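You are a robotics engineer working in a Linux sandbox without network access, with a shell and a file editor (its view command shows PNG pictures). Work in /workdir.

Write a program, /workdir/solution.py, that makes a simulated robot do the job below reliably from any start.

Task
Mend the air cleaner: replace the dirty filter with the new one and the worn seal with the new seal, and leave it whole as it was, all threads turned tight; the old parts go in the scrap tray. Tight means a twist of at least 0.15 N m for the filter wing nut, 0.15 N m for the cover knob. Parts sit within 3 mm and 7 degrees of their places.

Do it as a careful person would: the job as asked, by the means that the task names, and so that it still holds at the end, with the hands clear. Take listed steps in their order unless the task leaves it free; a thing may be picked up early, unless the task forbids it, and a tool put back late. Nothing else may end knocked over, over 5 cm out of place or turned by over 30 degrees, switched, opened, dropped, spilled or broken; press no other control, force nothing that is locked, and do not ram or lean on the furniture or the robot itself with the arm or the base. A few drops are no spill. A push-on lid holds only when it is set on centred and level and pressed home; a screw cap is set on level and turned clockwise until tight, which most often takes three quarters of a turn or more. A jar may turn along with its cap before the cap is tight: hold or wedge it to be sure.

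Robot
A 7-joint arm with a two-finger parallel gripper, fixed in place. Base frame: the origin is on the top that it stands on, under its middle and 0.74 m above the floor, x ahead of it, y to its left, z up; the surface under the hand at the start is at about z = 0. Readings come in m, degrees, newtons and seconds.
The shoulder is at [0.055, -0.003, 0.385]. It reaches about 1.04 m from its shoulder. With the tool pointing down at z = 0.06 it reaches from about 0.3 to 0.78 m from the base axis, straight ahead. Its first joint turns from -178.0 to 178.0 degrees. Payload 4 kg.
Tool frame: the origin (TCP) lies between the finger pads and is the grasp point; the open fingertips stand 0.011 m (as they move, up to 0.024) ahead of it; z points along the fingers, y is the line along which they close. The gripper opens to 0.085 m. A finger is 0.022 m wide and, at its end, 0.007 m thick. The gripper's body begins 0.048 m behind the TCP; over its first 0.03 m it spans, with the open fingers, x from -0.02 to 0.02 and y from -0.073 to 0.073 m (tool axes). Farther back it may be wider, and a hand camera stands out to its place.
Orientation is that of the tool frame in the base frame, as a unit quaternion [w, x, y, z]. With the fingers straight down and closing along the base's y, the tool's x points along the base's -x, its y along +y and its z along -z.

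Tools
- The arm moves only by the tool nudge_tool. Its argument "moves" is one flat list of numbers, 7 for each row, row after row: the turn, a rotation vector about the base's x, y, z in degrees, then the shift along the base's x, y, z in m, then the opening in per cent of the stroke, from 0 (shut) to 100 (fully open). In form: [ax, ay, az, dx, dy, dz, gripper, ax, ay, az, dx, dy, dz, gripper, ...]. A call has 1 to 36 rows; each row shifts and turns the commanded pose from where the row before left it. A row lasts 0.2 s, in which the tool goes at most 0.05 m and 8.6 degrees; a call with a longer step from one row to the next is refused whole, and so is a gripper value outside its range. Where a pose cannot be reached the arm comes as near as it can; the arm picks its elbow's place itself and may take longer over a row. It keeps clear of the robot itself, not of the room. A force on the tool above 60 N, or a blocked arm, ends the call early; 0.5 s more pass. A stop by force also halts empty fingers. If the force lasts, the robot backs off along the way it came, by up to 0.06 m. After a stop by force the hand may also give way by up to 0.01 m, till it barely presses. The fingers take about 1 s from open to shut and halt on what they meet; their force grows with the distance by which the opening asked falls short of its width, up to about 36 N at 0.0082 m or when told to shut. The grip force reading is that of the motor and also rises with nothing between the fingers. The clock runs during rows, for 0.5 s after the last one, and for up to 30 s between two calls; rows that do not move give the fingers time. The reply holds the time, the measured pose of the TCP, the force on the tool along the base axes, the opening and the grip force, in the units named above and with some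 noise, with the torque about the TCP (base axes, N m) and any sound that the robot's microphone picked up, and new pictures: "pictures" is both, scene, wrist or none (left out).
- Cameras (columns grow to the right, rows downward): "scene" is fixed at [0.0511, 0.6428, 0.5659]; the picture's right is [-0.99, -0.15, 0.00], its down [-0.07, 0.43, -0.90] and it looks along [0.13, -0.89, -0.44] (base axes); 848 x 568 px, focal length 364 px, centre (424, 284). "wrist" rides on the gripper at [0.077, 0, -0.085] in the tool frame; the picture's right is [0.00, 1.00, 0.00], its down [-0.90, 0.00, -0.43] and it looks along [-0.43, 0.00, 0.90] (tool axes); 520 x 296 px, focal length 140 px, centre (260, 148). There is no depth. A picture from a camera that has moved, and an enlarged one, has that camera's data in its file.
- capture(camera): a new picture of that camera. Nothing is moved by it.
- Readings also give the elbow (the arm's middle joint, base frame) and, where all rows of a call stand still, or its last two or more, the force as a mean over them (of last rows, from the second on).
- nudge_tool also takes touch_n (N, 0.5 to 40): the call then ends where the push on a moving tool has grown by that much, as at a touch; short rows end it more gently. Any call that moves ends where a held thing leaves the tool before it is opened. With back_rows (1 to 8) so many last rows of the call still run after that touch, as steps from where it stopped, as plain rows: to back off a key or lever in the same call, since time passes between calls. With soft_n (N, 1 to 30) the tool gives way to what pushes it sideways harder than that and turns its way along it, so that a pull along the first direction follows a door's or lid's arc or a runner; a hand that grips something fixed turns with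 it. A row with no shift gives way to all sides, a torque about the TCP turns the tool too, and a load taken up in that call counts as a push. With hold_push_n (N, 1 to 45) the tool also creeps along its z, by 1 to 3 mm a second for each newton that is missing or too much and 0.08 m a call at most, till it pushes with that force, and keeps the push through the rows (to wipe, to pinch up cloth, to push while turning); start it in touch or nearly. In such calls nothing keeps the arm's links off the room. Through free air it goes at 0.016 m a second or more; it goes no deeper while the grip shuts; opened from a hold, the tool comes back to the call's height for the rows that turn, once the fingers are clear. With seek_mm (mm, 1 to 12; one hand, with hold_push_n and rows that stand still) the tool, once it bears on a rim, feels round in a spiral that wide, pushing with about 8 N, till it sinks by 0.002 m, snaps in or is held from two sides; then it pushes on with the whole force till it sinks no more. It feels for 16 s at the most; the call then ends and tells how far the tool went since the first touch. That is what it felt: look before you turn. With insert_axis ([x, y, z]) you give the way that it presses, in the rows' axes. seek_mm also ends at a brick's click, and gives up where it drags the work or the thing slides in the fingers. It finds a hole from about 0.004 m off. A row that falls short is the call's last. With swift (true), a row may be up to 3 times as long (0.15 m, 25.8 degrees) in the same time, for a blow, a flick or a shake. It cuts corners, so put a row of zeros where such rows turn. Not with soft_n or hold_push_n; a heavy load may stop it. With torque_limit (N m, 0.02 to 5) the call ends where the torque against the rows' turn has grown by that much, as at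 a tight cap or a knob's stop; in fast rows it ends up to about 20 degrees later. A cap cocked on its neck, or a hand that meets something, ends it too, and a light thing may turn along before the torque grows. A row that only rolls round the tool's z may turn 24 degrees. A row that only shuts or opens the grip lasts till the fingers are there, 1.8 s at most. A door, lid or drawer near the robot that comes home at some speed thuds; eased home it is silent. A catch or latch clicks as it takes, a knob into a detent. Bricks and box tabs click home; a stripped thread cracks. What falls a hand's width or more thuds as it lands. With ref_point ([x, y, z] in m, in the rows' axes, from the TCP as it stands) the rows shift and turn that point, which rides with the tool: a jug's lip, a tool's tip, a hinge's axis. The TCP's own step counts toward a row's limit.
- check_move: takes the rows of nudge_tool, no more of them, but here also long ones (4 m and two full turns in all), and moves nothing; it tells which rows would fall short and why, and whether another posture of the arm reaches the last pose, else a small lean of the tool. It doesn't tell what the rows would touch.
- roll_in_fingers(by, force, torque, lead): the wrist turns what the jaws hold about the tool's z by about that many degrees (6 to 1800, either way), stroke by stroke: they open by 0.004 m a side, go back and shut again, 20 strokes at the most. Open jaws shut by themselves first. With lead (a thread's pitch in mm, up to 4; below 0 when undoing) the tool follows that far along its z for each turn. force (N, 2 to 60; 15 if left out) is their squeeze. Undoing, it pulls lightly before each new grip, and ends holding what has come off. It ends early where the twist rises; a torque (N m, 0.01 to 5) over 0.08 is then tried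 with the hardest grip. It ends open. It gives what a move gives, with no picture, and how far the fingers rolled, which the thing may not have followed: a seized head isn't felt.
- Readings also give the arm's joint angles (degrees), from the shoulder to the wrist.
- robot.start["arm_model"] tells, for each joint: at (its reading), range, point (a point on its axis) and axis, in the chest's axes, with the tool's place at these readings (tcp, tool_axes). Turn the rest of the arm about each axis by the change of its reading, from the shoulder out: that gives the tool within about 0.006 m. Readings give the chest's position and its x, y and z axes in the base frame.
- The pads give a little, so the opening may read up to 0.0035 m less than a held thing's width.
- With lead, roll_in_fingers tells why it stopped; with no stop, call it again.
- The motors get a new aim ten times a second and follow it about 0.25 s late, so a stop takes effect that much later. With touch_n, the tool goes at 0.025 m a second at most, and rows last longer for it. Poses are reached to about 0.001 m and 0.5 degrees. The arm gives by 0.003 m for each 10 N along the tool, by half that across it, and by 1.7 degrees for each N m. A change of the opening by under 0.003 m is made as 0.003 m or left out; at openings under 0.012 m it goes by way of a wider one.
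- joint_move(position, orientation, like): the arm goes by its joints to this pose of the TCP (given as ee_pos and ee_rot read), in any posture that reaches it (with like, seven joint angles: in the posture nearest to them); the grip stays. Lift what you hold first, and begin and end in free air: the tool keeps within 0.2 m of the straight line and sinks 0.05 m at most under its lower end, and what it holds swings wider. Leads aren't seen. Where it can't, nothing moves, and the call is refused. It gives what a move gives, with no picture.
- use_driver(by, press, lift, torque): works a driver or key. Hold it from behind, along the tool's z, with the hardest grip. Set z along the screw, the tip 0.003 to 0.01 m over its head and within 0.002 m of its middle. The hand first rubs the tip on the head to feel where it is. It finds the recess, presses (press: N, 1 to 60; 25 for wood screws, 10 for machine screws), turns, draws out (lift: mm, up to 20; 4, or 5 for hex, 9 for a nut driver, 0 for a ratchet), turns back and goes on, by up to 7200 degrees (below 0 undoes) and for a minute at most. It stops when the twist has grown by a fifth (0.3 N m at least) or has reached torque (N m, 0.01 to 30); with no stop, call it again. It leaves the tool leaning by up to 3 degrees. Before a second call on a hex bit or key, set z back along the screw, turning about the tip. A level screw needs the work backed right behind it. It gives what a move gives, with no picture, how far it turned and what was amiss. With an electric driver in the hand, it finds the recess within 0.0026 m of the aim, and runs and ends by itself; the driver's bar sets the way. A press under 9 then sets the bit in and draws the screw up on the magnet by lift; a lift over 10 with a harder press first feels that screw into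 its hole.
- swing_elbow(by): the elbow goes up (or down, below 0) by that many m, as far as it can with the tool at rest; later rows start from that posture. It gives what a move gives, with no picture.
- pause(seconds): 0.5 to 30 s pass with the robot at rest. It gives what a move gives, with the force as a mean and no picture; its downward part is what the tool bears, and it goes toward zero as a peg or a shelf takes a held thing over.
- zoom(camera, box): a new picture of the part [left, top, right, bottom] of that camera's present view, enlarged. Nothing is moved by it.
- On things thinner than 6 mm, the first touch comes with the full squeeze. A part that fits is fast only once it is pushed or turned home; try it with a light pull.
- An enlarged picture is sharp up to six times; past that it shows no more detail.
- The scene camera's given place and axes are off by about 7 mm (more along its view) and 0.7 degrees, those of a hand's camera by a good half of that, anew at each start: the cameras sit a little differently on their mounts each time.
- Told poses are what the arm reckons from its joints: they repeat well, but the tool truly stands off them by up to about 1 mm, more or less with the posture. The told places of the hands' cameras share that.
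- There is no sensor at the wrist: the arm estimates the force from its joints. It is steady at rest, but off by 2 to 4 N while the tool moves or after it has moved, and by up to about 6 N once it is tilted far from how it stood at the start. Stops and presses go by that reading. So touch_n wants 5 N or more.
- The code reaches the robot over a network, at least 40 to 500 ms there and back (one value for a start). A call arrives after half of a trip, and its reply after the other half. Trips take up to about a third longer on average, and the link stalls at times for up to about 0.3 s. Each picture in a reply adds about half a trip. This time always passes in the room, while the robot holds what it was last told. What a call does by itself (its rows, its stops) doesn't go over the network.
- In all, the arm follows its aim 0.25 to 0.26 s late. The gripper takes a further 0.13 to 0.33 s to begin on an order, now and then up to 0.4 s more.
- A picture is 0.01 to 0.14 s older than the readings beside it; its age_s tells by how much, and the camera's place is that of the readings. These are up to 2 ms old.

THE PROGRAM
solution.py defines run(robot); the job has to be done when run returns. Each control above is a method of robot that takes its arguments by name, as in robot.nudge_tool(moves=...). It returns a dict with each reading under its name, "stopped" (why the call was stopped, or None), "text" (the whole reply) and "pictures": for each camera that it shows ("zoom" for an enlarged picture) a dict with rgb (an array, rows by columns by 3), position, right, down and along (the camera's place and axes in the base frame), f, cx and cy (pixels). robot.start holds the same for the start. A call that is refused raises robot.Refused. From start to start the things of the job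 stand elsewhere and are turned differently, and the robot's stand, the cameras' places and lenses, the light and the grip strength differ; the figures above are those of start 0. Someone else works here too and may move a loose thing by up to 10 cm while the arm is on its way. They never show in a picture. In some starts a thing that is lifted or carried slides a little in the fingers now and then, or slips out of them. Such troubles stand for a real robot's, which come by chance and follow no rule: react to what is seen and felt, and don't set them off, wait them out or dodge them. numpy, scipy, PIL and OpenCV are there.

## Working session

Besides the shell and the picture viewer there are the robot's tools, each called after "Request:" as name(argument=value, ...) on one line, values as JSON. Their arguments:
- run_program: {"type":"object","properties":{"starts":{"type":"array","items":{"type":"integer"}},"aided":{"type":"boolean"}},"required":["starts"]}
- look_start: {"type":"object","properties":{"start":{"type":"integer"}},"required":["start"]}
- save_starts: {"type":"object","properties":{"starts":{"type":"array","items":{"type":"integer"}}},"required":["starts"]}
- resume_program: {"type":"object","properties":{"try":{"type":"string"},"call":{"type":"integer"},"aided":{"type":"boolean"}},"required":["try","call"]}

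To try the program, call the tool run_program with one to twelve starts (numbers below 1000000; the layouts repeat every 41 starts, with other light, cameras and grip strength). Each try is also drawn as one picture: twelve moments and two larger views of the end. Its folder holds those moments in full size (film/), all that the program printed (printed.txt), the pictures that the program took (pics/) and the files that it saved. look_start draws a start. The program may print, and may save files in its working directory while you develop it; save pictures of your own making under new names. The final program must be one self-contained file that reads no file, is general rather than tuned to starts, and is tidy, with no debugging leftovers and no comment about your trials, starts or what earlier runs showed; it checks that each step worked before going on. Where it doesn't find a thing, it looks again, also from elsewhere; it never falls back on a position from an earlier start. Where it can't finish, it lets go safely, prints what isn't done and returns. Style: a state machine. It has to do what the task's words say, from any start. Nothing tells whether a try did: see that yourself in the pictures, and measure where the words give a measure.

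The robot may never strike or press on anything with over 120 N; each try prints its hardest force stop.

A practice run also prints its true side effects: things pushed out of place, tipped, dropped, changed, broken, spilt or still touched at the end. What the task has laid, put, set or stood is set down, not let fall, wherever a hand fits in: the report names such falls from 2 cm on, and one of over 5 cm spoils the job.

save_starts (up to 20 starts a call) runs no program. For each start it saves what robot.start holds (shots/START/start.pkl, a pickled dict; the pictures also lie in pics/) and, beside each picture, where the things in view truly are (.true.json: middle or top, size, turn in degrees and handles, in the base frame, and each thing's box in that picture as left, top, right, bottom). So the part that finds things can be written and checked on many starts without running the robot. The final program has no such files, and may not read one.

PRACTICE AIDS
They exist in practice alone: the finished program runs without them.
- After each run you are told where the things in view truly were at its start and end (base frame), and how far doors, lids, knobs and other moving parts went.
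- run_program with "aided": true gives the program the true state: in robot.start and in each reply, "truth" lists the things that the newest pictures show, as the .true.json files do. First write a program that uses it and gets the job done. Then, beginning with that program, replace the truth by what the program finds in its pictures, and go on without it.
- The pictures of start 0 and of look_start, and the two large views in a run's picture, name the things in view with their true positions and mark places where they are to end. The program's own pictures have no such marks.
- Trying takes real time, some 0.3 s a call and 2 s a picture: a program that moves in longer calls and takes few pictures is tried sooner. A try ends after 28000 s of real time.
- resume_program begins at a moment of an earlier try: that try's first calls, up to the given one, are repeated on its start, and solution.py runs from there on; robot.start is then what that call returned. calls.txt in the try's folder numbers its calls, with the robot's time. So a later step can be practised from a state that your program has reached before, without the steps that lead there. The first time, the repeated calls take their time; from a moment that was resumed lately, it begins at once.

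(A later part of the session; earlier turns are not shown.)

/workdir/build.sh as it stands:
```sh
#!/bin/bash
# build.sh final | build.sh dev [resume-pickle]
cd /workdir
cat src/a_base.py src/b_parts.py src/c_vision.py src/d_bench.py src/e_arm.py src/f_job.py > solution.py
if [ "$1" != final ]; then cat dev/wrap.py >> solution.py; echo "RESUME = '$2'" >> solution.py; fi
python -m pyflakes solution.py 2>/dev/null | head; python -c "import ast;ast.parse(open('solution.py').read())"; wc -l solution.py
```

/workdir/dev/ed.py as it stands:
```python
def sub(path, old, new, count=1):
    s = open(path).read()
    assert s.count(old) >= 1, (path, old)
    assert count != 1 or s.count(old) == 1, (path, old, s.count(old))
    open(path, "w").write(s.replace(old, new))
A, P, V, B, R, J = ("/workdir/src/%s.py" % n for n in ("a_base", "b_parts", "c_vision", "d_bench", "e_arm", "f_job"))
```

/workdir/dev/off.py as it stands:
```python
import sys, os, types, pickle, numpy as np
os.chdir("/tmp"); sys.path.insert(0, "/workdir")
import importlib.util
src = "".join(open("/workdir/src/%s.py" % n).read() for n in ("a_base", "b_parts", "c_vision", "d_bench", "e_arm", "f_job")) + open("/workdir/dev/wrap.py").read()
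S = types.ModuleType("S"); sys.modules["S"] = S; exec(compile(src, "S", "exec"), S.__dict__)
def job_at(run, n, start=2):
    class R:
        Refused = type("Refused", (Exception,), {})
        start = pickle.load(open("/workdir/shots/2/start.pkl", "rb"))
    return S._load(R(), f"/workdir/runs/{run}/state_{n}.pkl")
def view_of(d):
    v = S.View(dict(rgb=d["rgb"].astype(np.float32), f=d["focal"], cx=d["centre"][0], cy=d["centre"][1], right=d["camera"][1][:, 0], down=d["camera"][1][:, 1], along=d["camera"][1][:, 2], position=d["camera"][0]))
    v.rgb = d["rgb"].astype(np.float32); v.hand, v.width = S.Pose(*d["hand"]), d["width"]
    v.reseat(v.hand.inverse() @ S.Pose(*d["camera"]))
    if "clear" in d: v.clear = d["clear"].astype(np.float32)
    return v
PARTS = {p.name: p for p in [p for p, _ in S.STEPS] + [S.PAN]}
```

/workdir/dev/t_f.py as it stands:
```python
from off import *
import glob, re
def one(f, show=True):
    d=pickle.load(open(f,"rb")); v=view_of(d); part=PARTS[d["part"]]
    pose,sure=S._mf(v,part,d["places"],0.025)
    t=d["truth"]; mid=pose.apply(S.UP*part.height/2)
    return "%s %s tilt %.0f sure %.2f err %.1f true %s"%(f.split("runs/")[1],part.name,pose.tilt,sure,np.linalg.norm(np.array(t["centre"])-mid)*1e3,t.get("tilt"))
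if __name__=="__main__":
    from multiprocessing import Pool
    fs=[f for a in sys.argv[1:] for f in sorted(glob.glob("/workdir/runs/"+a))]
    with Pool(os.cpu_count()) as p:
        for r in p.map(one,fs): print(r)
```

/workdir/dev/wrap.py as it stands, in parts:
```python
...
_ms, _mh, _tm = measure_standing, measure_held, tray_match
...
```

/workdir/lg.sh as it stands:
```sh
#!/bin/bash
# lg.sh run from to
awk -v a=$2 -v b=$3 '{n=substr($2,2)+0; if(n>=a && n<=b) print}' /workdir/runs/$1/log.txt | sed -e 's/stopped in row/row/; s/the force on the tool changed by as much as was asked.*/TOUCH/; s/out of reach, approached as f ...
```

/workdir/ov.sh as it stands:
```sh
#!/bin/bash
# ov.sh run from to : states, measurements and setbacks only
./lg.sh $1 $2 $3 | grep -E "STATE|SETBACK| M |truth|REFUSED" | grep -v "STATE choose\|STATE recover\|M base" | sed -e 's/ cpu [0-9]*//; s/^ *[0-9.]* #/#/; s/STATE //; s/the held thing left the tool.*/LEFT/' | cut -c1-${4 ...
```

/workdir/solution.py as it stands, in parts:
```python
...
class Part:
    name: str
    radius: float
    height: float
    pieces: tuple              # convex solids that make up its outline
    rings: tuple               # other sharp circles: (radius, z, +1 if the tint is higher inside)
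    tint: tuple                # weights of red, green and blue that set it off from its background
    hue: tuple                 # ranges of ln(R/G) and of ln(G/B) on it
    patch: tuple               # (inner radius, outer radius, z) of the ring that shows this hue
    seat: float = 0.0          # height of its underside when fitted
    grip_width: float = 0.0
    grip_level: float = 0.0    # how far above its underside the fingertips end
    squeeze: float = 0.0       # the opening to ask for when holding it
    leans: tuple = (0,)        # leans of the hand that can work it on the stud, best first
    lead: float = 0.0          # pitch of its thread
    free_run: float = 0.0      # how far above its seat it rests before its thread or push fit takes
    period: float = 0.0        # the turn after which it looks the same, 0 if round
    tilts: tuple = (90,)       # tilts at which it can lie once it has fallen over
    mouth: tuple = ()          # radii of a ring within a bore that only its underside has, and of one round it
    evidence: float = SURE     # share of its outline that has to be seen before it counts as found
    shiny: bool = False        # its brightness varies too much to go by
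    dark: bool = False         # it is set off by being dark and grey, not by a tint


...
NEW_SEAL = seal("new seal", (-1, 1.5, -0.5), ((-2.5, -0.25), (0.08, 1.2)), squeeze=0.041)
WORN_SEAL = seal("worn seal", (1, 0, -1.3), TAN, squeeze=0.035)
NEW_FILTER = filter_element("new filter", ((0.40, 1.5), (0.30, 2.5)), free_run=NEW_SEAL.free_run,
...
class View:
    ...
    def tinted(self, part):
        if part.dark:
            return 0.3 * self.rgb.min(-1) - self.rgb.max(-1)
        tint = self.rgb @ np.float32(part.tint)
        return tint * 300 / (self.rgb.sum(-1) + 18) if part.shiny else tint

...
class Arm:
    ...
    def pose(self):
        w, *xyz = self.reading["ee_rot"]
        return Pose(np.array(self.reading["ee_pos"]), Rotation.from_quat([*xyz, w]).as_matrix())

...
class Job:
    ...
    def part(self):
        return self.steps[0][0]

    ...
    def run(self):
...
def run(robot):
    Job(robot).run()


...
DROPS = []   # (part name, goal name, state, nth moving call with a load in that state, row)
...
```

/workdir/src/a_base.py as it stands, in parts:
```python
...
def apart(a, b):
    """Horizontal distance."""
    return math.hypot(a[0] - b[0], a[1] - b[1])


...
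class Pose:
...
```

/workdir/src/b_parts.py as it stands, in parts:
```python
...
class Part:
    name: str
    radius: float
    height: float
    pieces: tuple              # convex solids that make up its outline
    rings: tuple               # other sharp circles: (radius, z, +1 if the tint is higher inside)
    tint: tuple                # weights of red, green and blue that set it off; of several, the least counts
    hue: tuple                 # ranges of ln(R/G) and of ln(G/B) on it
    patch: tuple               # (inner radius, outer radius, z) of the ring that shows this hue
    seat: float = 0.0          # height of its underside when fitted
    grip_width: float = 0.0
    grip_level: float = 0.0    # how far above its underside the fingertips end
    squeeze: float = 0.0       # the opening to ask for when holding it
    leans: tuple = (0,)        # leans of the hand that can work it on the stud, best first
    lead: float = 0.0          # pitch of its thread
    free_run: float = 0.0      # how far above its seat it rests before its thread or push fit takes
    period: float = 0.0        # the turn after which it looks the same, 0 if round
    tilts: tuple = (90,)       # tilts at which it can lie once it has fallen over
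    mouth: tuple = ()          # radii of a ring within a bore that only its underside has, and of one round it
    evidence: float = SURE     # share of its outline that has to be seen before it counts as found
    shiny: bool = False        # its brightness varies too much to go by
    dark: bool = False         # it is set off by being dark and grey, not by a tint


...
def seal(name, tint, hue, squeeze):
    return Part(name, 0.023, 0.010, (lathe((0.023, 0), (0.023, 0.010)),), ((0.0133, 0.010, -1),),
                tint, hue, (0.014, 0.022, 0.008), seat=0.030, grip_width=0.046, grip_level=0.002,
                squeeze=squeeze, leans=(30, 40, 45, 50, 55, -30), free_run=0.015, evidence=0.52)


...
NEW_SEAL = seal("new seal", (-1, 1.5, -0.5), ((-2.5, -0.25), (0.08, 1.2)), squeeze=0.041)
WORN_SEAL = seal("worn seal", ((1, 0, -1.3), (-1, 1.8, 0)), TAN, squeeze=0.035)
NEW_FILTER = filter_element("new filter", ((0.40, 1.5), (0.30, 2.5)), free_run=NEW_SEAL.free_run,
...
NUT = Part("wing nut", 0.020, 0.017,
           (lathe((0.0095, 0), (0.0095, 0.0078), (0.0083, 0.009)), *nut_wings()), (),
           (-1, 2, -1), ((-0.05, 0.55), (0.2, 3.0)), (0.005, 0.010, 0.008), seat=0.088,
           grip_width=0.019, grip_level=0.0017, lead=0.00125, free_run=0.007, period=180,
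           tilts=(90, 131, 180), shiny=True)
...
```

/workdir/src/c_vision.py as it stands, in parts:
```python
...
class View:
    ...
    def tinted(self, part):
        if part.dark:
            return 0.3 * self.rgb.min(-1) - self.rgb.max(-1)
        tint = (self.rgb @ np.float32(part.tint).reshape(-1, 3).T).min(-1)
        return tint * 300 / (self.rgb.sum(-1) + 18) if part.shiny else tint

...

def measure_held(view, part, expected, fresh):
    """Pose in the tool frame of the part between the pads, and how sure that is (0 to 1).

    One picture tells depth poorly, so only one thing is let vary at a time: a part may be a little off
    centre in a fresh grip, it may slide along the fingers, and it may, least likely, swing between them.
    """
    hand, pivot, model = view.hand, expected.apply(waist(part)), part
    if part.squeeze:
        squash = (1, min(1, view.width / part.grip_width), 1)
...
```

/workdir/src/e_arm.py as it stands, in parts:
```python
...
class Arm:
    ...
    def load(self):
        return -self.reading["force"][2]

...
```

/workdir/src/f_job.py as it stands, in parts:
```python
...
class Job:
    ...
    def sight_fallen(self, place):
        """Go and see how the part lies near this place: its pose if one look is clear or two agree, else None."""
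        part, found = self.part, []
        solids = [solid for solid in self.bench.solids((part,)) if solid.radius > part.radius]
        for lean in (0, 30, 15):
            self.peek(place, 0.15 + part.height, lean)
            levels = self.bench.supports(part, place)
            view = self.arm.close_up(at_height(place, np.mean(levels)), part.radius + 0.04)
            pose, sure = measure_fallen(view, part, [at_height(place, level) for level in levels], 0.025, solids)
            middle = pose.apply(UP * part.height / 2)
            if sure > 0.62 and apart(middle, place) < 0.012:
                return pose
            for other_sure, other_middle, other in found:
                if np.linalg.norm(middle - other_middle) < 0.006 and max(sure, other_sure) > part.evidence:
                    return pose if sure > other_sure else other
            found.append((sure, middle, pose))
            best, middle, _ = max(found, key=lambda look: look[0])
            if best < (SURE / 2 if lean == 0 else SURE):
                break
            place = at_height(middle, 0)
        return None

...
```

View /workdir/view/a.jpg

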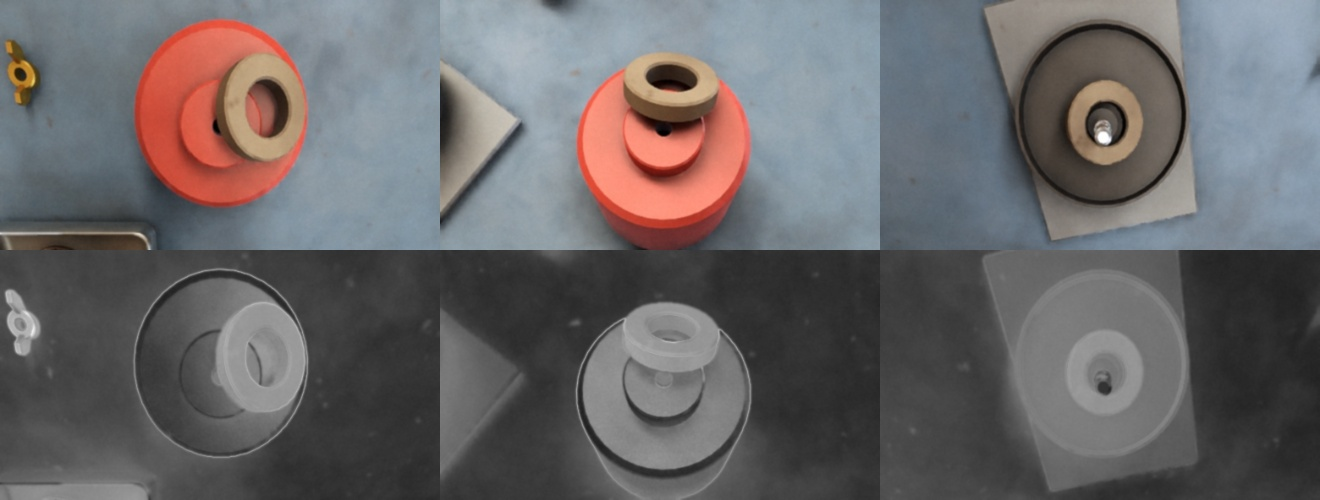

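```bash
cd /workdir/dev && cat > p10.py <<'E'
from ed import *
sub(P, "(-1, 1.8, 0))", "(-1, 1.55, 0))")
sub(P, "free_run=0.015, evidence=0.52)", "free_run=0.015, tilts=(30, 90),\n                evidence=0.52)")
sub(J, "if sure > 0.62 and apart(middle, place) < 0.012:", "if sure > 0.62 and apart(middle, place) < 0.012 and (lean or part is not NUT):")
E
python p10.py; python t_f.py "052_start202/fallen_3[2345]*" "046_start83/fallen_3*" "048_start204/fallen_316*" "042_start12/fallen_[34]*" "042_start21/fallen_384*" "045_start24/fallen_362*" "045_start37/fallen_410*" "048_start219/fallen_2*" "048_start221/fallen_2*" "048_start201/fallen_3*"
cat > t_h.py <<'E'
from off import *
import glob
from multiprocessing import Pool
import dataclasses
def one(f):
    d=pickle.load(open(f,"rb"))
    if d["part"]!="worn seal": return None
    v=view_of(d); v.rgb=d["rgb"].astype(np.float32); part=PARTS[d["part"]]; old=dataclasses.replace(part,tint=(1,0,-1.3))
    if "near" in d: return ("stand%.0f"%(d["near"][2]*1e3),)+tuple(round(S._ms(v,p,d["near"],d["within"])[1],2) for p in (old,part))
    return ("held",)+tuple(round(S._mh(v,p,S.Pose(*d["expected"]),d["fresh"])[1],2) for p in (old,part))
fs=glob.glob("/workdir/runs/04[28]*/stand_*.pkl")+glob.glob("/workdir/runs/04[28]*/held_*.pkl")
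with Pool(2) as p: R=[r for r in p.map(one,fs) if r]
for k in sorted({r[0] for r in R}):
    a=np.array([r[1:] for r in R if r[0]==k]); print(k,len(a),"mean",a.mean(0),"min",a.min(0),"worst change",(a[:,1]-a[:,0]).min())
E
python t_h.py
```

```text
052_start202/fallen_322.pkl worn seal tilt 90 sure 0.28 err 156.2 true 32
052_start202/fallen_326.pkl worn seal tilt 90 sure 0.31 err 162.2 true 32
052_start202/fallen_330.pkl worn seal tilt 0 sure 0.00 err 367.7 true 32
052_start202/fallen_334.pkl worn seal tilt 98 sure 0.64 err 190.2 true 32
052_start202/fallen_339.pkl worn seal tilt 90 sure 0.23 err 216.3 true 32
052_start202/fallen_344.pkl worn seal tilt 99 sure 0.68 err 211.9 true 32
052_start202/fallen_347.pkl worn seal tilt 30 sure 0.87 err 1.5 true 32
052_start202/fallen_350.pkl worn seal tilt 30 sure 0.80 err 1.4 true 32
046_start83/fallen_351.pkl worn seal tilt 30 sure 0.85 err 0.6 true 10
046_start83/fallen_389.pkl worn seal tilt 30 sure 0.83 err 1.4 true 10
048_start204/fallen_316.pkl worn seal tilt 0 sure 0.74 err 0.5 true 0
042_start12/fallen_323.pkl worn seal tilt 0 sure 0.78 err 0.3 true 0
042_start12/fallen_351.pkl worn seal tilt 0 sure 0.77 err 0.3 true 0
042_start12/fallen_401.pkl new seal tilt 0 sure 0.70 err 0.6 true 0
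042_start21/fallen_384.pkl new seal tilt 0 sure 0.68 err 0.7 true 0
045_start24/fallen_362.pkl new seal tilt 0 sure 0.71 err 1.6 true 0
045_start37/fallen_410.pkl new seal tilt 0 sure 0.76 err 0.4 true 0
048_start221/fallen_283.pkl worn seal tilt 0 sure 0.73 err 1.3 true 0
048_start201/fallen_325.pkl new seal tilt 30 sure 0.70 err 0.7 true 12
048_start201/fallen_328.pkl new seal tilt 30 sure 0.80 err 1.1 true 12
048_start201/fallen_359.pkl new filter tilt 0 sure 0.98 err 0.3 true 0
048_start201/fallen_386.pkl new filter tilt 0 sure 0.98 err 0.5 true 0
held 29 mean [0.5897 0.6197] min [0.21 0.16] worst change -0.19000000000000006
stand0 1 mean [0.53 0.5 ] min [0.53 0.5 ] worst change -0.030000000000000027
stand30 28 mean [0.6575 0.6296] min [0.56 0.47] worst change -0.18999999999999995
stand4 18 mean [0.6789 0.6467] min [0.39 0.36] worst change -0.22000000000000003
stand45 28 mean [0.0411 0.0546] min [0. 0.] worst change -0.18
```

```bash
cd /workdir/dev && cat > p11.py <<'E'
from ed import *
sub(P, "((1, 0, -1.3), (-1, 1.55, 0))", "(1, 0, -1.3)")
sub(P, "free_run=0.015, tilts=(30, 90),\n                evidence=0.52)", "free_run=0.015, evidence=0.52)")
sub(P, "that set it off; of several, the least counts", "that set it off from its background")
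sub(V, "tint = (self.rgb @ np.float32(part.tint).reshape(-1, 3).T).min(-1)", "tint = self.rgb @ np.float32(part.tint)")
sub(J, "if sure > 0.62 and apart(middle, place) < 0.012 and (lean or part is not NUT):", "if sure > (0.62 if pose.tilt < 8 and part is not NUT else 0.8) and apart(middle, place) < 0.012:")
E
python p11.py; cd ..; ./build.sh dev /workdir/runs/048_start203/state_260.pkl && echo "UNTIL = 7" >> solution.py
```

```text
2154 solution.py
```

Request:
resume_program(try="048_start203", call=260, aided=true)

```text
start 203: the program ran to its end; ended at 607 s after 57 calls; force stops 0; side effects: none; picture: runs/053_start203/film.png
truly, at the start (base frame, m): air cleaner base middle [0.513, -0.196, 0.069], turned -85.0 degrees; new seal middle [0.646, -0.291, 0.005], turned 168.0 degrees; new filter middle [0.42, -0.423, 0.024], turned -81.0 degrees; air cleaner cover middle [0.513, -0.196, 0.079], turned -85.0 degrees; cover knob middle [0.513, -0.196, 0.139], turned -85.0 degrees; scrap tray top [0.325, -0.014, 0.004], turned -45.0 degrees
truly, at the end (base frame, m): air cleaner base middle [0.513, -0.196, 0.069], turned -70.0 degrees; new seal middle [0.646, -0.291, 0.005], turned 168.0 degrees; new filter middle [0.42, -0.423, 0.024], turned -81.0 degrees; air cleaner cover middle [0.541, -0.38, 0.049], turned -100.0 degrees; filter wing nut middle [0.303, -0.342, 0.009], turned 112.0 degrees; cover knob middle [0.347, -0.22, 0.012], turned -14.0 degrees; dirty filter middle [0.513, -0.196, 0.064], turned -70.0 degrees; scrap tray top [0.325, -0.014, 0.004], turned -45.0 degrees; scrap tray middle [0.325, -0.014, 0.015], turned -45.0 degrees
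The air cleaner is mended.
```

```bash
cd /workdir && ./ov.sh 053_start203 0 999 140
```

```text
#260 rescue wing nut
#271 lay_aside wing nut
#280 find wing nut
#285 M spot wing nut [325.0 -327.5] 1.96 [347.5 -92.5] 0.84 [510.0 -140.0] 0.42 TRUE [0.328, -0.325, 0.007]
#288 M fallen wing nut mid [327.8 -325.1 6.9] tilt 131 sure 0.70 levels [0.0] TRUE [0.2 0.1 0.1] tilt 131
#292 M fallen wing nut mid [328.1 -325.1 6.9] tilt 131 sure 0.70 levels [0.0] TRUE [-0.1 0.1 0.1] tilt 131
#292 rescue wing nut
#292 tip_up wing nut
#303 find wing nut
#307 M spot wing nut [303.3 -341.8] 1.97 [343.3 -91.8] 0.83 [498.3 -149.3] 0.39 TRUE [0.303, -0.342, 0.009]
#311 M fallen wing nut mid [302.3 -342.3 8.5] tilt 0 sure 0.65 levels [0.0] TRUE [0.7 0.3 0.5] tilt 0
#315 M fallen wing nut mid [301.9 -343.2 8.5] tilt 0 sure 0.61 levels [0.0] TRUE [1.1 1.2 0.5] tilt 0
#315 withdraw
```

```bash
cd /workdir && cat > dev/many.py <<'E'
PATIENCE = 80
NDROPS = (1,)
MANY = {"wing nut": 5, "knob": 3, "new filter": 2, "cover": 2, "new seal": 1}
def random_drops(robot, count):
    rng = np.random.default_rng(int(robot.start["pictures"]["scene"]["rgb"].sum()))
    for name, n in MANY.items():
        for _ in range(n): DROPS.append((name, "STUD", "fit", 2, rng.integers(1, 16)))
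_find = Job.find
def _find_once(self):
    try: return _find(self)
    except Setback as e:
        if "not to be found" in str(e): self.patience -= 30
        raise
Job.find = _find_once
def _report(job):
    import io
    buf = io.StringIO()
    try:
        with contextlib.redirect_stdout(buf): job.run()
    except Exception: print(traceback.format_exc()[-600:])
    lines = buf.getvalue().splitlines(); sb = [l for l in lines if l.startswith("SETBACK") and "FORCED" not in l]
    print("\n".join([l[8:] for l in sb[:6]] + ["%d other setbacks, %d drops left" % (len(sb), len(DROPS))] + [l for l in lines if l.startswith("Not done")][:1] + lines[-1:]))
E
./build.sh dev && cat dev/many.py >> solution.py
```

```text
2154 solution.py
```

Request:
run_program(starts=[224,226,228,230,232,234], aided=true)

```text
start 224: the program ran to its end; ended at 2639 s after 1482 calls; force stops 0; side effects: none; picture: runs/054_start224/film.png
truly, at the start (base frame, m): air cleaner base middle [0.463, -0.324, 0.069], turned -93.0 degrees; new seal middle [0.448, -0.537, 0.005], turned 76.0 degrees; new filter middle [0.621, -0.421, 0.024], turned -177.0 degrees; air cleaner cover middle [0.463, -0.324, 0.079], turned -93.0 degrees; cover knob middle [0.463, -0.324, 0.139], turned -93.0 degrees; scrap tray top [0.29, -0.12, 0.004], turned -45.0 degrees
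truly, at the end (base frame, m): air cleaner base middle [0.463, -0.322, 0.069], turned -93.0 degrees; new filter middle [0.462, -0.322, 0.064], turned -174.0 degrees; air cleaner cover middle [0.457, -0.334, 0.096], turned 13.0 degrees; cover knob middle [0.3, -0.33, 0.012], turned -37.0 degrees; dirty filter middle [0.337, -0.137, 0.028], turned -66.0 degrees; worn seal middle [0.255, -0.12, 0.009], turned -11.0 degrees; scrap tray top [0.29, -0.12, 0.004], turned -45.0 degrees; scrap tray middle [0.29, -0.12, 0.015], turned -45.0 degrees
t615 #305 pick_up new seal - the fingers missed the new seal
t658 #339 fit new seal - the fingers have lost their hold
t767 #408 fit new filter - the fingers have lost their hold
t833 #448 fit wing nut - the fingers have lost their hold
t890 #486 fit wing nut - the fingers have lost their hold
t1073 #600 fit wing nut - the fingers have lost their hold
17 other setbacks, 4 drops left
Not done: the cover is not fitted.
Stopped by: the cover is not to be found

start 226: the program ran to its end; ended at 2780 s after 1463 calls; force stops 0; side effects: none; picture: runs/054_start226/film.png
truly, at the start (base frame, m): air cleaner base middle [0.51, -0.206, 0.069], turned 14.0 degrees; new seal middle [0.852, -0.313, 0.005], turned 166.0 degrees; new filter middle [0.614, -0.322, 0.024], turned 71.0 degrees; air cleaner cover middle [0.51, -0.206, 0.079], turned 14.0 degrees; cover knob middle [0.51, -0.206, 0.139], turned 14.0 degrees; scrap tray top [0.361, -0.05, 0.004], turned -45.0 degrees
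truly, at the end (base frame, m): air cleaner base middle [0.509, -0.205, 0.069], turned 14.0 degrees; air cleaner cover middle [0.505, -0.214, 0.097], turned -37.0 degrees; cover knob middle [0.507, -0.399, 0.012], turned 102.0 degrees; dirty filter middle [0.379, -0.09, 0.028], turned 30.0 degrees; worn seal middle [0.342, -0.029, 0.009], turned -37.0 degrees; scrap tray top [0.36, -0.05, 0.004], turned -45.0 degrees; scrap tray middle [0.36, -0.05, 0.015], turned -45.0 degrees; air cleaner leaflet middle [0.671, 0.01, 0.133], turned -54.0 degrees
t656 #311 fit new seal - the fingers have lost their hold
t701 #341 pick_up new seal - the fingers have lost their hold
t811 #404 fit new filter - the fingers have lost their hold
t1044 #535 fit new filter - the fingers have lost their hold
t1250 #650 fit wing nut - the fingers have lost their hold
t1358 #709 fit wing nut - the fingers have lost their hold
15 other setbacks, 3 drops left
Not done: the cover is not fitted.
Stopped by: the cover is not to be found

start 228: the program ran to its end; ended at 2876 s after 1692 calls; force stops 0; side effects: none; picture: runs/054_start228/film.png
truly, at the start (base frame, m): air cleaner base middle [0.186, -0.471, 0.069], turned -104.0 degrees; new seal middle [0.178, -0.676, 0.005], turned 39.0 degrees; new filter middle [0.002, -0.682, 0.024], turned 126.0 degrees; air cleaner cover middle [0.186, -0.471, 0.079], turned -104.0 degrees; cover knob middle [0.186, -0.471, 0.139], turned -104.0 degrees; scrap tray top [0.22, -0.19, 0.004], turned -90.0 degrees
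truly, at the end (base frame, m): air cleaner base middle [0.187, -0.471, 0.069], turned -104.0 degrees; air cleaner cover middle [0.187, -0.472, 0.079], turned 95.0 degrees; cover knob middle [0.187, -0.471, 0.139], turned -71.0 degrees; dirty filter middle [0.241, -0.233, 0.028], turned -81.0 degrees; worn seal middle [0.22, -0.163, 0.009], turned -119.0 degrees; scrap tray middle [0.22, -0.19, 0.015], turned -90.0 degrees; air cleaner leaflet middle [0.462, -0.585, 0.133], turned -91.0 degrees
t568 #306 fit new seal - the fingers have lost their hold
t726 #405 fit new filter - the fingers have lost their hold
t764 #438 fit new filter - the fingers have lost their hold
t862 #509 pick_up wing nut - the wing nut does not sit in the fingers
t929 #553 fit wing nut - the fingers have lost their hold
t1104 #661 fit wing nut - the fingers have lost their hold
16 other setbacks, 0 drops left
The air cleaner is mended.

start 230: the program ran to its end; ended at 2037 s after 1232 calls; force stops 0; side effects: none; picture: runs/054_start230/film.png
truly, at the start (base frame, m): air cleaner base middle [0.163, 0.548, 0.069], turned -87.0 degrees; new seal middle [0.194, 0.193, 0.005], turned -7.0 degrees; new filter middle [0.297, 0.427, 0.024], turned -178.0 degrees; air cleaner cover middle [0.163, 0.548, 0.079], turned -87.0 degrees; cover knob middle [0.163, 0.548, 0.139], turned -87.0 degrees; scrap tray top [0.22, 0.81, 0.004], turned -90.0 degrees; air cleaner leaflet middle [0.456, 0.599, 0.133], turned -94.0 degrees
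truly, at the end (base frame, m): air cleaner base middle [0.158, 0.549, 0.069], turned -89.0 degrees; new filter middle [0.159, 0.55, 0.064], turned -148.0 degrees; air cleaner cover middle [0.11, 0.427, 0.053], turned -94.0 degrees; filter wing nut middle [0.158, 0.549, 0.096], turned -62.0 degrees; cover knob middle [0.0, 0.55, 0.012], turned -14.0 degrees; dirty filter middle [0.22, 0.767, 0.028], turned -88.0 degrees; worn seal middle [0.219, 0.838, 0.009], turned -73.0 degrees; scrap tray top [0.22, 0.81, 0.004], turned -90.0 degrees
t580 #313 fit new seal - the fingers have lost their hold
t616 #337 pick_up new seal - the new seal is not where it was
t652 #360 pick_up new seal - the new seal is not where it was
t770 #432 fit new seal - the fingers have lost their hold
t809 #461 fit new filter - the fingers have lost their hold
t849 #494 fit new filter - the fingers have lost their hold
20 other setbacks, 4 drops left
Not done: the cover is not fitted.
Stopped by: the cover is not where it was

start 232: the program ran to its end; ended at 7120 s after 2978 calls; force stops 0; side effects: none; picture: runs/054_start232/film.png
truly, at the start (base frame, m): air cleaner base middle [0.529, -0.28, 0.069], turned -68.0 degrees; new seal middle [0.632, -0.565, 0.005], turned 131.0 degrees; new filter middle [0.633, -0.453, 0.024], turned 38.0 degrees; air cleaner cover middle [0.529, -0.28, 0.079], turned -68.0 degrees; cover knob middle [0.529, -0.28, 0.139], turned -68.0 degrees; scrap tray top [0.396, -0.085, 0.004], turned -45.0 degrees; air cleaner leaflet middle [0.673, -0.089, 0.133], turned -47.0 degrees; scrap tray middle [0.396, -0.085, 0.015], turned -45.0 degrees
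truly, at the end (base frame, m): 
t716 #308 fit new seal - the fingers have lost their hold
t845 #377 fit new filter - the fingers have lost their hold
t1540 #665 lay_aside new filter - out of reach, approached as far as the arm c
t3215 #1369 lay_aside new filter - out of reach, approached as far as the arm c
4 other setbacks, 11 drops left
Not done: the new filter is not fitted.
Stopped by: out of reach, approached as far as the arm can

start 234: the program ran to its end; ended at 879 s after 524 calls; force stops 0; side effects: none; picture: runs/054_start234/film.png
truly, at the start (base frame, m): air cleaner base middle [0.661, 0.048, 0.069], turned 158.0 degrees; new seal middle [0.518, -0.124, 0.005], turned -124.0 degrees; new filter middle [0.402, -0.193, 0.024], turned 46.0 degrees; air cleaner cover middle [0.661, 0.048, 0.079], turned 158.0 degrees; cover knob middle [0.661, 0.048, 0.139], turned 158.0 degrees; scrap tray top [0.86, -0.17, 0.004], turned 180.0 degrees; air cleaner leaflet middle [0.56, -0.457, 0.133], turned -178.0 degrees
truly, at the end (base frame, m): air cleaner base middle [0.659, 0.049, 0.069], turned 158.0 degrees; new seal middle [0.658, 0.048, 0.125], turned -95.0 degrees; new filter middle [0.402, -0.193, 0.024], turned 46.0 degrees; air cleaner cover middle [0.47, 0.091, 0.049], turned 165.0 degrees; filter wing nut middle [0.421, -0.05, 0.009], turned 149.0 degrees; cover knob middle [0.641, -0.11, 0.012], turned -173.0 degrees; dirty filter middle [0.815, -0.153, 0.028], turned 141.0 degrees; worn seal middle [0.911, -0.172, 0.009], turned 157.0 degrees; scrap tray top [0.86, -0.17, 0.004], turned -180.0 degrees
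t582 #306 fit new seal - the fingers have lost their hold
t731 #413 find new seal - the new seal is not to be found
t869 #519 find new seal - the new seal is not to be found
3 other setbacks, 12 drops left
Not done: the new seal is not fitted.
Stopped by: the new seal is not to be found
```

```bash
cd /workdir; ls; wc -l src/*; cat build.sh; cat lg.sh; cat ov.sh; ls runs | tail -20
```

```text
build.sh
dev
layouts.txt
lg.sh
ov.sh
pics
runs
shots
solution.py
src
start0
tile.py
view
  149 src/a_base.py
  126 src/b_parts.py
  415 src/c_vision.py
  219 src/d_bench.py
  224 src/e_arm.py
  864 src/f_job.py
 1997 total
#!/bin/bash
# build.sh final | build.sh dev [resume-pickle]
cd /workdir
cat src/a_base.py src/b_parts.py src/c_vision.py src/d_bench.py src/e_arm.py src/f_job.py > solution.py
if [ "$1" != final ]; then cat dev/wrap.py >> solution.py; echo "RESUME = '$2'" >> solution.py; fi
python -m pyflakes solution.py 2>/dev/null | head; python -c "import ast;ast.parse(open('solution.py').read())"; wc -l solution.py
#!/bin/bash
# lg.sh run from to
awk -v a=$2 -v b=$3 '{n=substr($2,2)+0; if(n>=a && n<=b) print}' /workdir/runs/$1/log.txt | sed -e 's/stopped in row/row/; s/the force on the tool changed by as much as was asked.*/TOUCH/; s/out of reach, approached as fa/oor/; s/  */ /g; s/touch_n/tn/' | sed -e 's/ \. nudge/ n/; s/j3567/j/; s/torque_limit/tl/; s/the torque grew.*/TORQUE/' | cut -c1-170
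#!/bin/bash
# ov.sh run from to : states, measurements and setbacks only
./lg.sh $1 $2 $3 | grep -E "STATE|SETBACK| M |truth|REFUSED" | grep -v "STATE choose\|STATE recover\|M base" | sed -e 's/ cpu [0-9]*//; s/^ *[0-9.]* #/#/; s/STATE //; s/the held thing left the tool.*/LEFT/' | cut -c1-${4:-125}
048_start203
048_start204
048_start217
048_start218
048_start219
048_start220
048_start221
048_start222
048_start223
049_start203
050_start203
051_start203
052_start202
053_start203
054_start224
054_start226
054_start228
054_start230
054_start232
054_start234
```

```bash
cd /workdir; cat src/a_base.py src/b_parts.py
```

```text
"""Service the air cleaner: swap its filter and seal, then close it up tight.

Lengths are in metres, angles in degrees, poses in the robot's base frame.  A part's own frame has
its origin in the middle of its underside and z along its bore.
"""
import contextlib
import copy
import dataclasses
import functools
import itertools
import math
from enum import Enum, auto

import cv2
import numpy as np
from scipy import ndimage
from scipy.optimize import least_squares
from scipy.spatial.transform import Rotation

UP = np.array([0.0, 0.0, 1.0])


class Setback(Exception):
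    """A step did not work out; the state machine may try it again."""


# ---------------------------------------------------------------------------------------------
# Geometry
# ---------------------------------------------------------------------------------------------

def rot_z(angle):
    c, s = math.cos(math.radians(angle)), math.sin(math.radians(angle))
    return np.array([[c, -s, 0], [s, c, 0], [0, 0, 1]])


def rot_y(angle):
    c, s = math.cos(math.radians(angle)), math.sin(math.radians(angle))
    return np.array([[c, 0, s], [0, 1, 0], [-s, 0, c]])


def wrap(angle, period=360):
    return (angle + period / 2) % period - period / 2


def at_height(point, z):
    return np.array([point[0], point[1], z])


def apart(a, b):
    """Horizontal distance."""
    return math.hypot(a[0] - b[0], a[1] - b[1])


def azimuth(vector):
    return math.degrees(math.atan2(vector[1], vector[0]))


def circle(radius, z, count=64):
    angle = np.arange(count) * 2 * np.pi / count
    return np.stack([radius * np.cos(angle), radius * np.sin(angle), np.full(count, z)], 1)


def lathe(*profile):
    """Corner points of a convex solid of revolution with these (radius, z) rings."""
    return np.vstack([circle(radius, z) for radius, z in profile])


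def box(xs, ys, zs):
    return np.array(list(itertools.product(xs, ys, zs)), float)


@dataclasses.dataclass
class Pose:
    p: np.ndarray
    R: np.ndarray = dataclasses.field(default_factory=lambda: np.eye(3))

    def __matmul__(self, other):
        return Pose(self.p + self.R @ other.p, self.R @ other.R)

    def inverse(self):
        return Pose(-self.R.T @ self.p, self.R.T)

    def apply(self, points):
        return points @ self.R.T + self.p

    def moved(self, shift):
        return Pose(self.p + shift, self.R)

    @property
    def yaw(self):
        """Heading of the x axis, read off the y axis so that it holds at any lean."""
        side = np.cross(UP, self.R[:, 0]) @ self.R[:, 1]
        y = self.R[:, 1] * (1 if side >= 0 else -1)
        return math.degrees(math.atan2(-y[0], y[1]))

    @property
    def tilt(self):
        return math.degrees(math.acos(np.clip(self.R[2, 2], -1, 1)))


# ---------------------------------------------------------------------------------------------
# The robot's build
# ---------------------------------------------------------------------------------------------

SHOULDER = np.array([0.06, 0.0, 0.385])
UPPER_ARM, FOREARM, WRIST_TO_TCP = 0.4208, 0.3143, 0.3095
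STROKE = 0.085
PAD_HALF_WIDTH, PAD_LENGTH = 0.011, 0.0375


def tool_axes(yaw, lean=0.0):
    """Fingers down with the camera towards `yaw`; a lean swings them that way, the camera up."""
    return rot_z(yaw) @ rot_y(-lean) @ np.diag([1.0, -1.0, -1.0])


def lean_of(pose):
    return math.degrees(math.atan2(pose.R[2, 0], -pose.R[2, 2]))


def bearing(point):
    return azimuth(point - SHOULDER)


def polar(angle, radius, z):
    return at_height(SHOULDER, z) + rot_z(angle)[:, 0] * radius


def fingertip(width):
    """How far the fingertips stand ahead of the TCP at this opening."""
    return math.sqrt(0.0575 ** 2 - (0.037 - (STROKE - width) / 2) ** 2) - 0.033


def finger_boxes(width):
    """The fingers and the front of the gripper as (xs, ys, zs) ranges in the tool frame."""
    half, tip = width / 2, fingertip(width)
    boxes = [((-0.02, 0.02), (-0.05, 0.05), (-0.07, -0.048)),
             ((-0.036, 0.036), (-0.045, 0.045), (-0.11, -0.075))]
    for side in (1, -1):
        boxes += [((-0.011, 0.011), (side * half, side * (half + 0.008)), (tip - PAD_LENGTH, tip)),
                  ((-0.014, 0.014), (side * half, side * (half + 0.02)), (tip - 0.05, tip - 0.02)),
                  ((-0.019, 0.019), (side * (half + 0.002), side * (half + 0.03)), (-0.07, tip - 0.045)),
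                  ((-0.02, 0.02), (side * 0.03, side * 0.073), (-0.095, -0.05))]
    return boxes


WRIST_BOXES = [((0.04, 0.10), (-0.02, 0.02), (-0.125, -0.085)),
               ((-0.055, -0.035), (-0.02, 0.02), (-0.125, -0.087)),
               ((0.0, 0.08), (-0.046, 0.046), (-0.175, -0.145)),
               ((-0.042, 0.042), (-0.042, 0.042), (-0.35, -0.11))]


# ---------------------------------------------------------------------------------------------
# The parts
# ---------------------------------------------------------------------------------------------

SURE = 0.42    # share of an outline that a picture has to bear out


@dataclasses.dataclass(frozen=True, eq=False)
class Part:
    name: str
    radius: float
    height: float
    pieces: tuple              # convex solids that make up its outline
    rings: tuple               # other sharp circles: (radius, z, +1 if the tint is higher inside)
    tint: tuple                # weights of red, green and blue that set it off from its background
    hue: tuple                 # ranges of ln(R/G) and of ln(G/B) on it
    patch: tuple               # (inner radius, outer radius, z) of the ring that shows this hue
    seat: float = 0.0          # height of its underside when fitted
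    grip_width: float = 0.0
    grip_level: float = 0.0    # how far above its underside the fingertips end
    squeeze: float = 0.0       # the opening to ask for when holding it
    leans: tuple = (0,)        # leans of the hand that can work it on the stud, best first
    lead: float = 0.0          # pitch of its thread
    free_run: float = 0.0      # how far above its seat it rests before its thread or push fit takes
    period: float = 0.0        # the turn after which it looks the same, 0 if round
    tilts: tuple = (90,)       # tilts at which it can lie once it has fallen over
    mouth: tuple = ()          # radii of a ring within a bore that only its underside has, and of one round it
    evidence: float = SURE     # share of its outline that has to be seen before it counts as found
    shiny: bool = False        # its brightness varies too much to go by
    dark: bool = False         # it is set off by being dark and grey, not by a tint


def knob_ribs():
    rib = np.vstack([box((0.013,), (-0.003, 0.003), (0.0102, 0.0218)),
                     box((0.0163,), (-0.0013, 0.0013), (0.0102, 0.0218))])
    return tuple(rib @ rot_z(angle).T for angle in np.arange(22.5, 360, 45))


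def nut_wings():
    wing = np.array([(x, y, z) for y in (-0.0017, 0.0017) for x, z in
                     ((0.007, 0.002), (0.0095, 0.002), (0.0175, 0.006), (0.0205, 0.0125),
                      (0.018, 0.017), (0.0115, 0.017), (0.007, 0.009))])
    return wing, wing @ rot_z(180).T


def seal(name, tint, hue, squeeze):
    return Part(name, 0.023, 0.010, (lathe((0.023, 0), (0.023, 0.010)),), ((0.0133, 0.010, -1),),
                tint, hue, (0.014, 0.022, 0.008), seat=0.030, grip_width=0.046, grip_level=0.002,
                squeeze=squeeze, leans=(30, 40, 45, 50, 55, -30), free_run=0.015, evidence=0.52)


def filter_element(name, hue, **more):
    return Part(name, 0.029, 0.048, (lathe((0.029, 0.045), (0.029, 0.048)),), ((0.0047, 0.048, -1),),
                (1, 0, -1.2), hue, (0.008, 0.027, 0.048), seat=0.040, grip_width=0.058,
                grip_level=0.034, leans=(0, 15, 25, 35, 45, -20), **more)


TAN = ((0.10, 0.55), (0.15, 0.70))
NEW_SEAL = seal("new seal", (-1, 1.5, -0.5), ((-2.5, -0.25), (0.08, 1.2)), squeeze=0.041)
WORN_SEAL = seal("worn seal", (1, 0, -1.3), TAN, squeeze=0.035)
NEW_FILTER = filter_element("new filter", ((0.40, 1.5), (0.30, 2.5)), free_run=NEW_SEAL.free_run,
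                            tilts=(90, 180), mouth=(0.009, 0.02))
DIRTY_FILTER = filter_element("dirty filter", TAN)
NUT = Part("wing nut", 0.020, 0.017,
           (lathe((0.0095, 0), (0.0095, 0.0078), (0.0083, 0.009)), *nut_wings()), (),
           (-1, 2, -1), ((-0.05, 0.55), (0.2, 3.0)), (0.005, 0.010, 0.008), seat=0.088,
           grip_width=0.019, grip_level=0.0017, lead=0.00125, free_run=0.007, period=180,
           tilts=(90, 131, 180), shiny=True)
COVER = Part("cover", 0.0495, 0.098,
             (lathe((0.0497, 0.002), (0.046, 0.080), (0.042, 0.084)),
              lathe((0.020, 0.084), (0.020, 0.097), (0.019, 0.098))), ((0.004, 0.098, -1),),
             (1, -0.7, -0.3), ((0.45, 2.5), (-0.3, 0.55)), (0.026, 0.042, 0.07), seat=0.030,
             grip_width=0.040, grip_level=0.0862, tilts=(92.5, 149, 180))
KNOB = Part("knob", 0.016, 0.023,
            (lathe((0.011, 0), (0.011, 0.0093)), lathe((0.0146, 0.0093), (0.0146, 0.022), (0.0137, 0.023)),
             *knob_ribs()), (),
            (), ((-0.20, 0.30), (-0.20, 0.35)), (0.0, 0.013, 0.020), seat=0.128,
            grip_width=0.030, grip_level=0.008, lead=0.001, free_run=0.0065, period=45,
            tilts=(67, 90, 180), mouth=(0.0018, 0.0075), evidence=0.46, dark=True)
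PAN = Part("base", 0.053, 0.040, (), ((0.050, 0.030, 1), (0.051, 0.040, -1)),
           (0.33, 0.33, 0.33), ((-0.20, 0.35), (-0.20, 0.40)), (0.025, 0.058, 0.030))

STUD_TIP, SPIGOT_TOP, SPIGOT_RADIUS = 0.137, 0.05, 0.0135
PLATE_SIZE, PLATE_RADIUS, PLATE_HEIGHT = np.array([0.16, 0.12]), 0.10, 0.008
COVER_SHOULDER, COVER_WALL = 0.084, 0.003
TRAY_SIZE, TRAY_HEIGHT, TRAY_WALL, TRAY_FLOOR = np.array([0.19, 0.14]), 0.03, 0.01, 0.004


@functools.cache
def pinch(width, low, high, lean):
    """The tool pose that centres the pads on the z axis between two heights, fingertips at the lower."""
    axes, tip = tool_axes(0, lean), fingertip(width)
    pad = box(np.linspace(-PAD_HALF_WIDTH, PAD_HALF_WIDTH, 23), (0,),
              np.linspace(tip - PAD_LENGTH, tip, 38)) @ axes.T
    level = low - pad[:, 2].min()
    return Pose(np.array([-pad[pad[:, 2] + level <= max(high, low + 0.005), 0].mean(), 0, level]), axes)


def grip_on(part, lean):
    """Pose of the tool in the frame of an upright part that it holds with this lean."""
    return pinch(part.grip_width, part.grip_level, part.height, lean)


def waist(part):
    """The point of a part about which it is gripped."""
    return UP * (part.grip_level + part.height) / 2


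def envelope(part):
    """Points round a part and across its two ends."""
    return lathe(*itertools.product(part.radius * np.array([1, 0.6, 0.2]), (0, part.height)))[::4]


def whole(part):
    """The part with an outline that holds from any side."""
    pieces = (lathe((part.radius, 0), (part.radius, part.height)),) if len(part.pieces) == 1 else part.pieces
    return dataclasses.replace(part, pieces=pieces, rings=())


def resting(part, place, heading, tilt):
    """The pose of a part that lies on this place with its top tilted towards `heading`."""
    axes = rot_z(heading) @ rot_y(tilt) @ rot_z(90)
    lowest = (np.vstack(whole(part).pieces) @ axes[2]).min()
    return Pose(place - at_height(axes[:, 2] * part.height / 2, lowest), axes)
```

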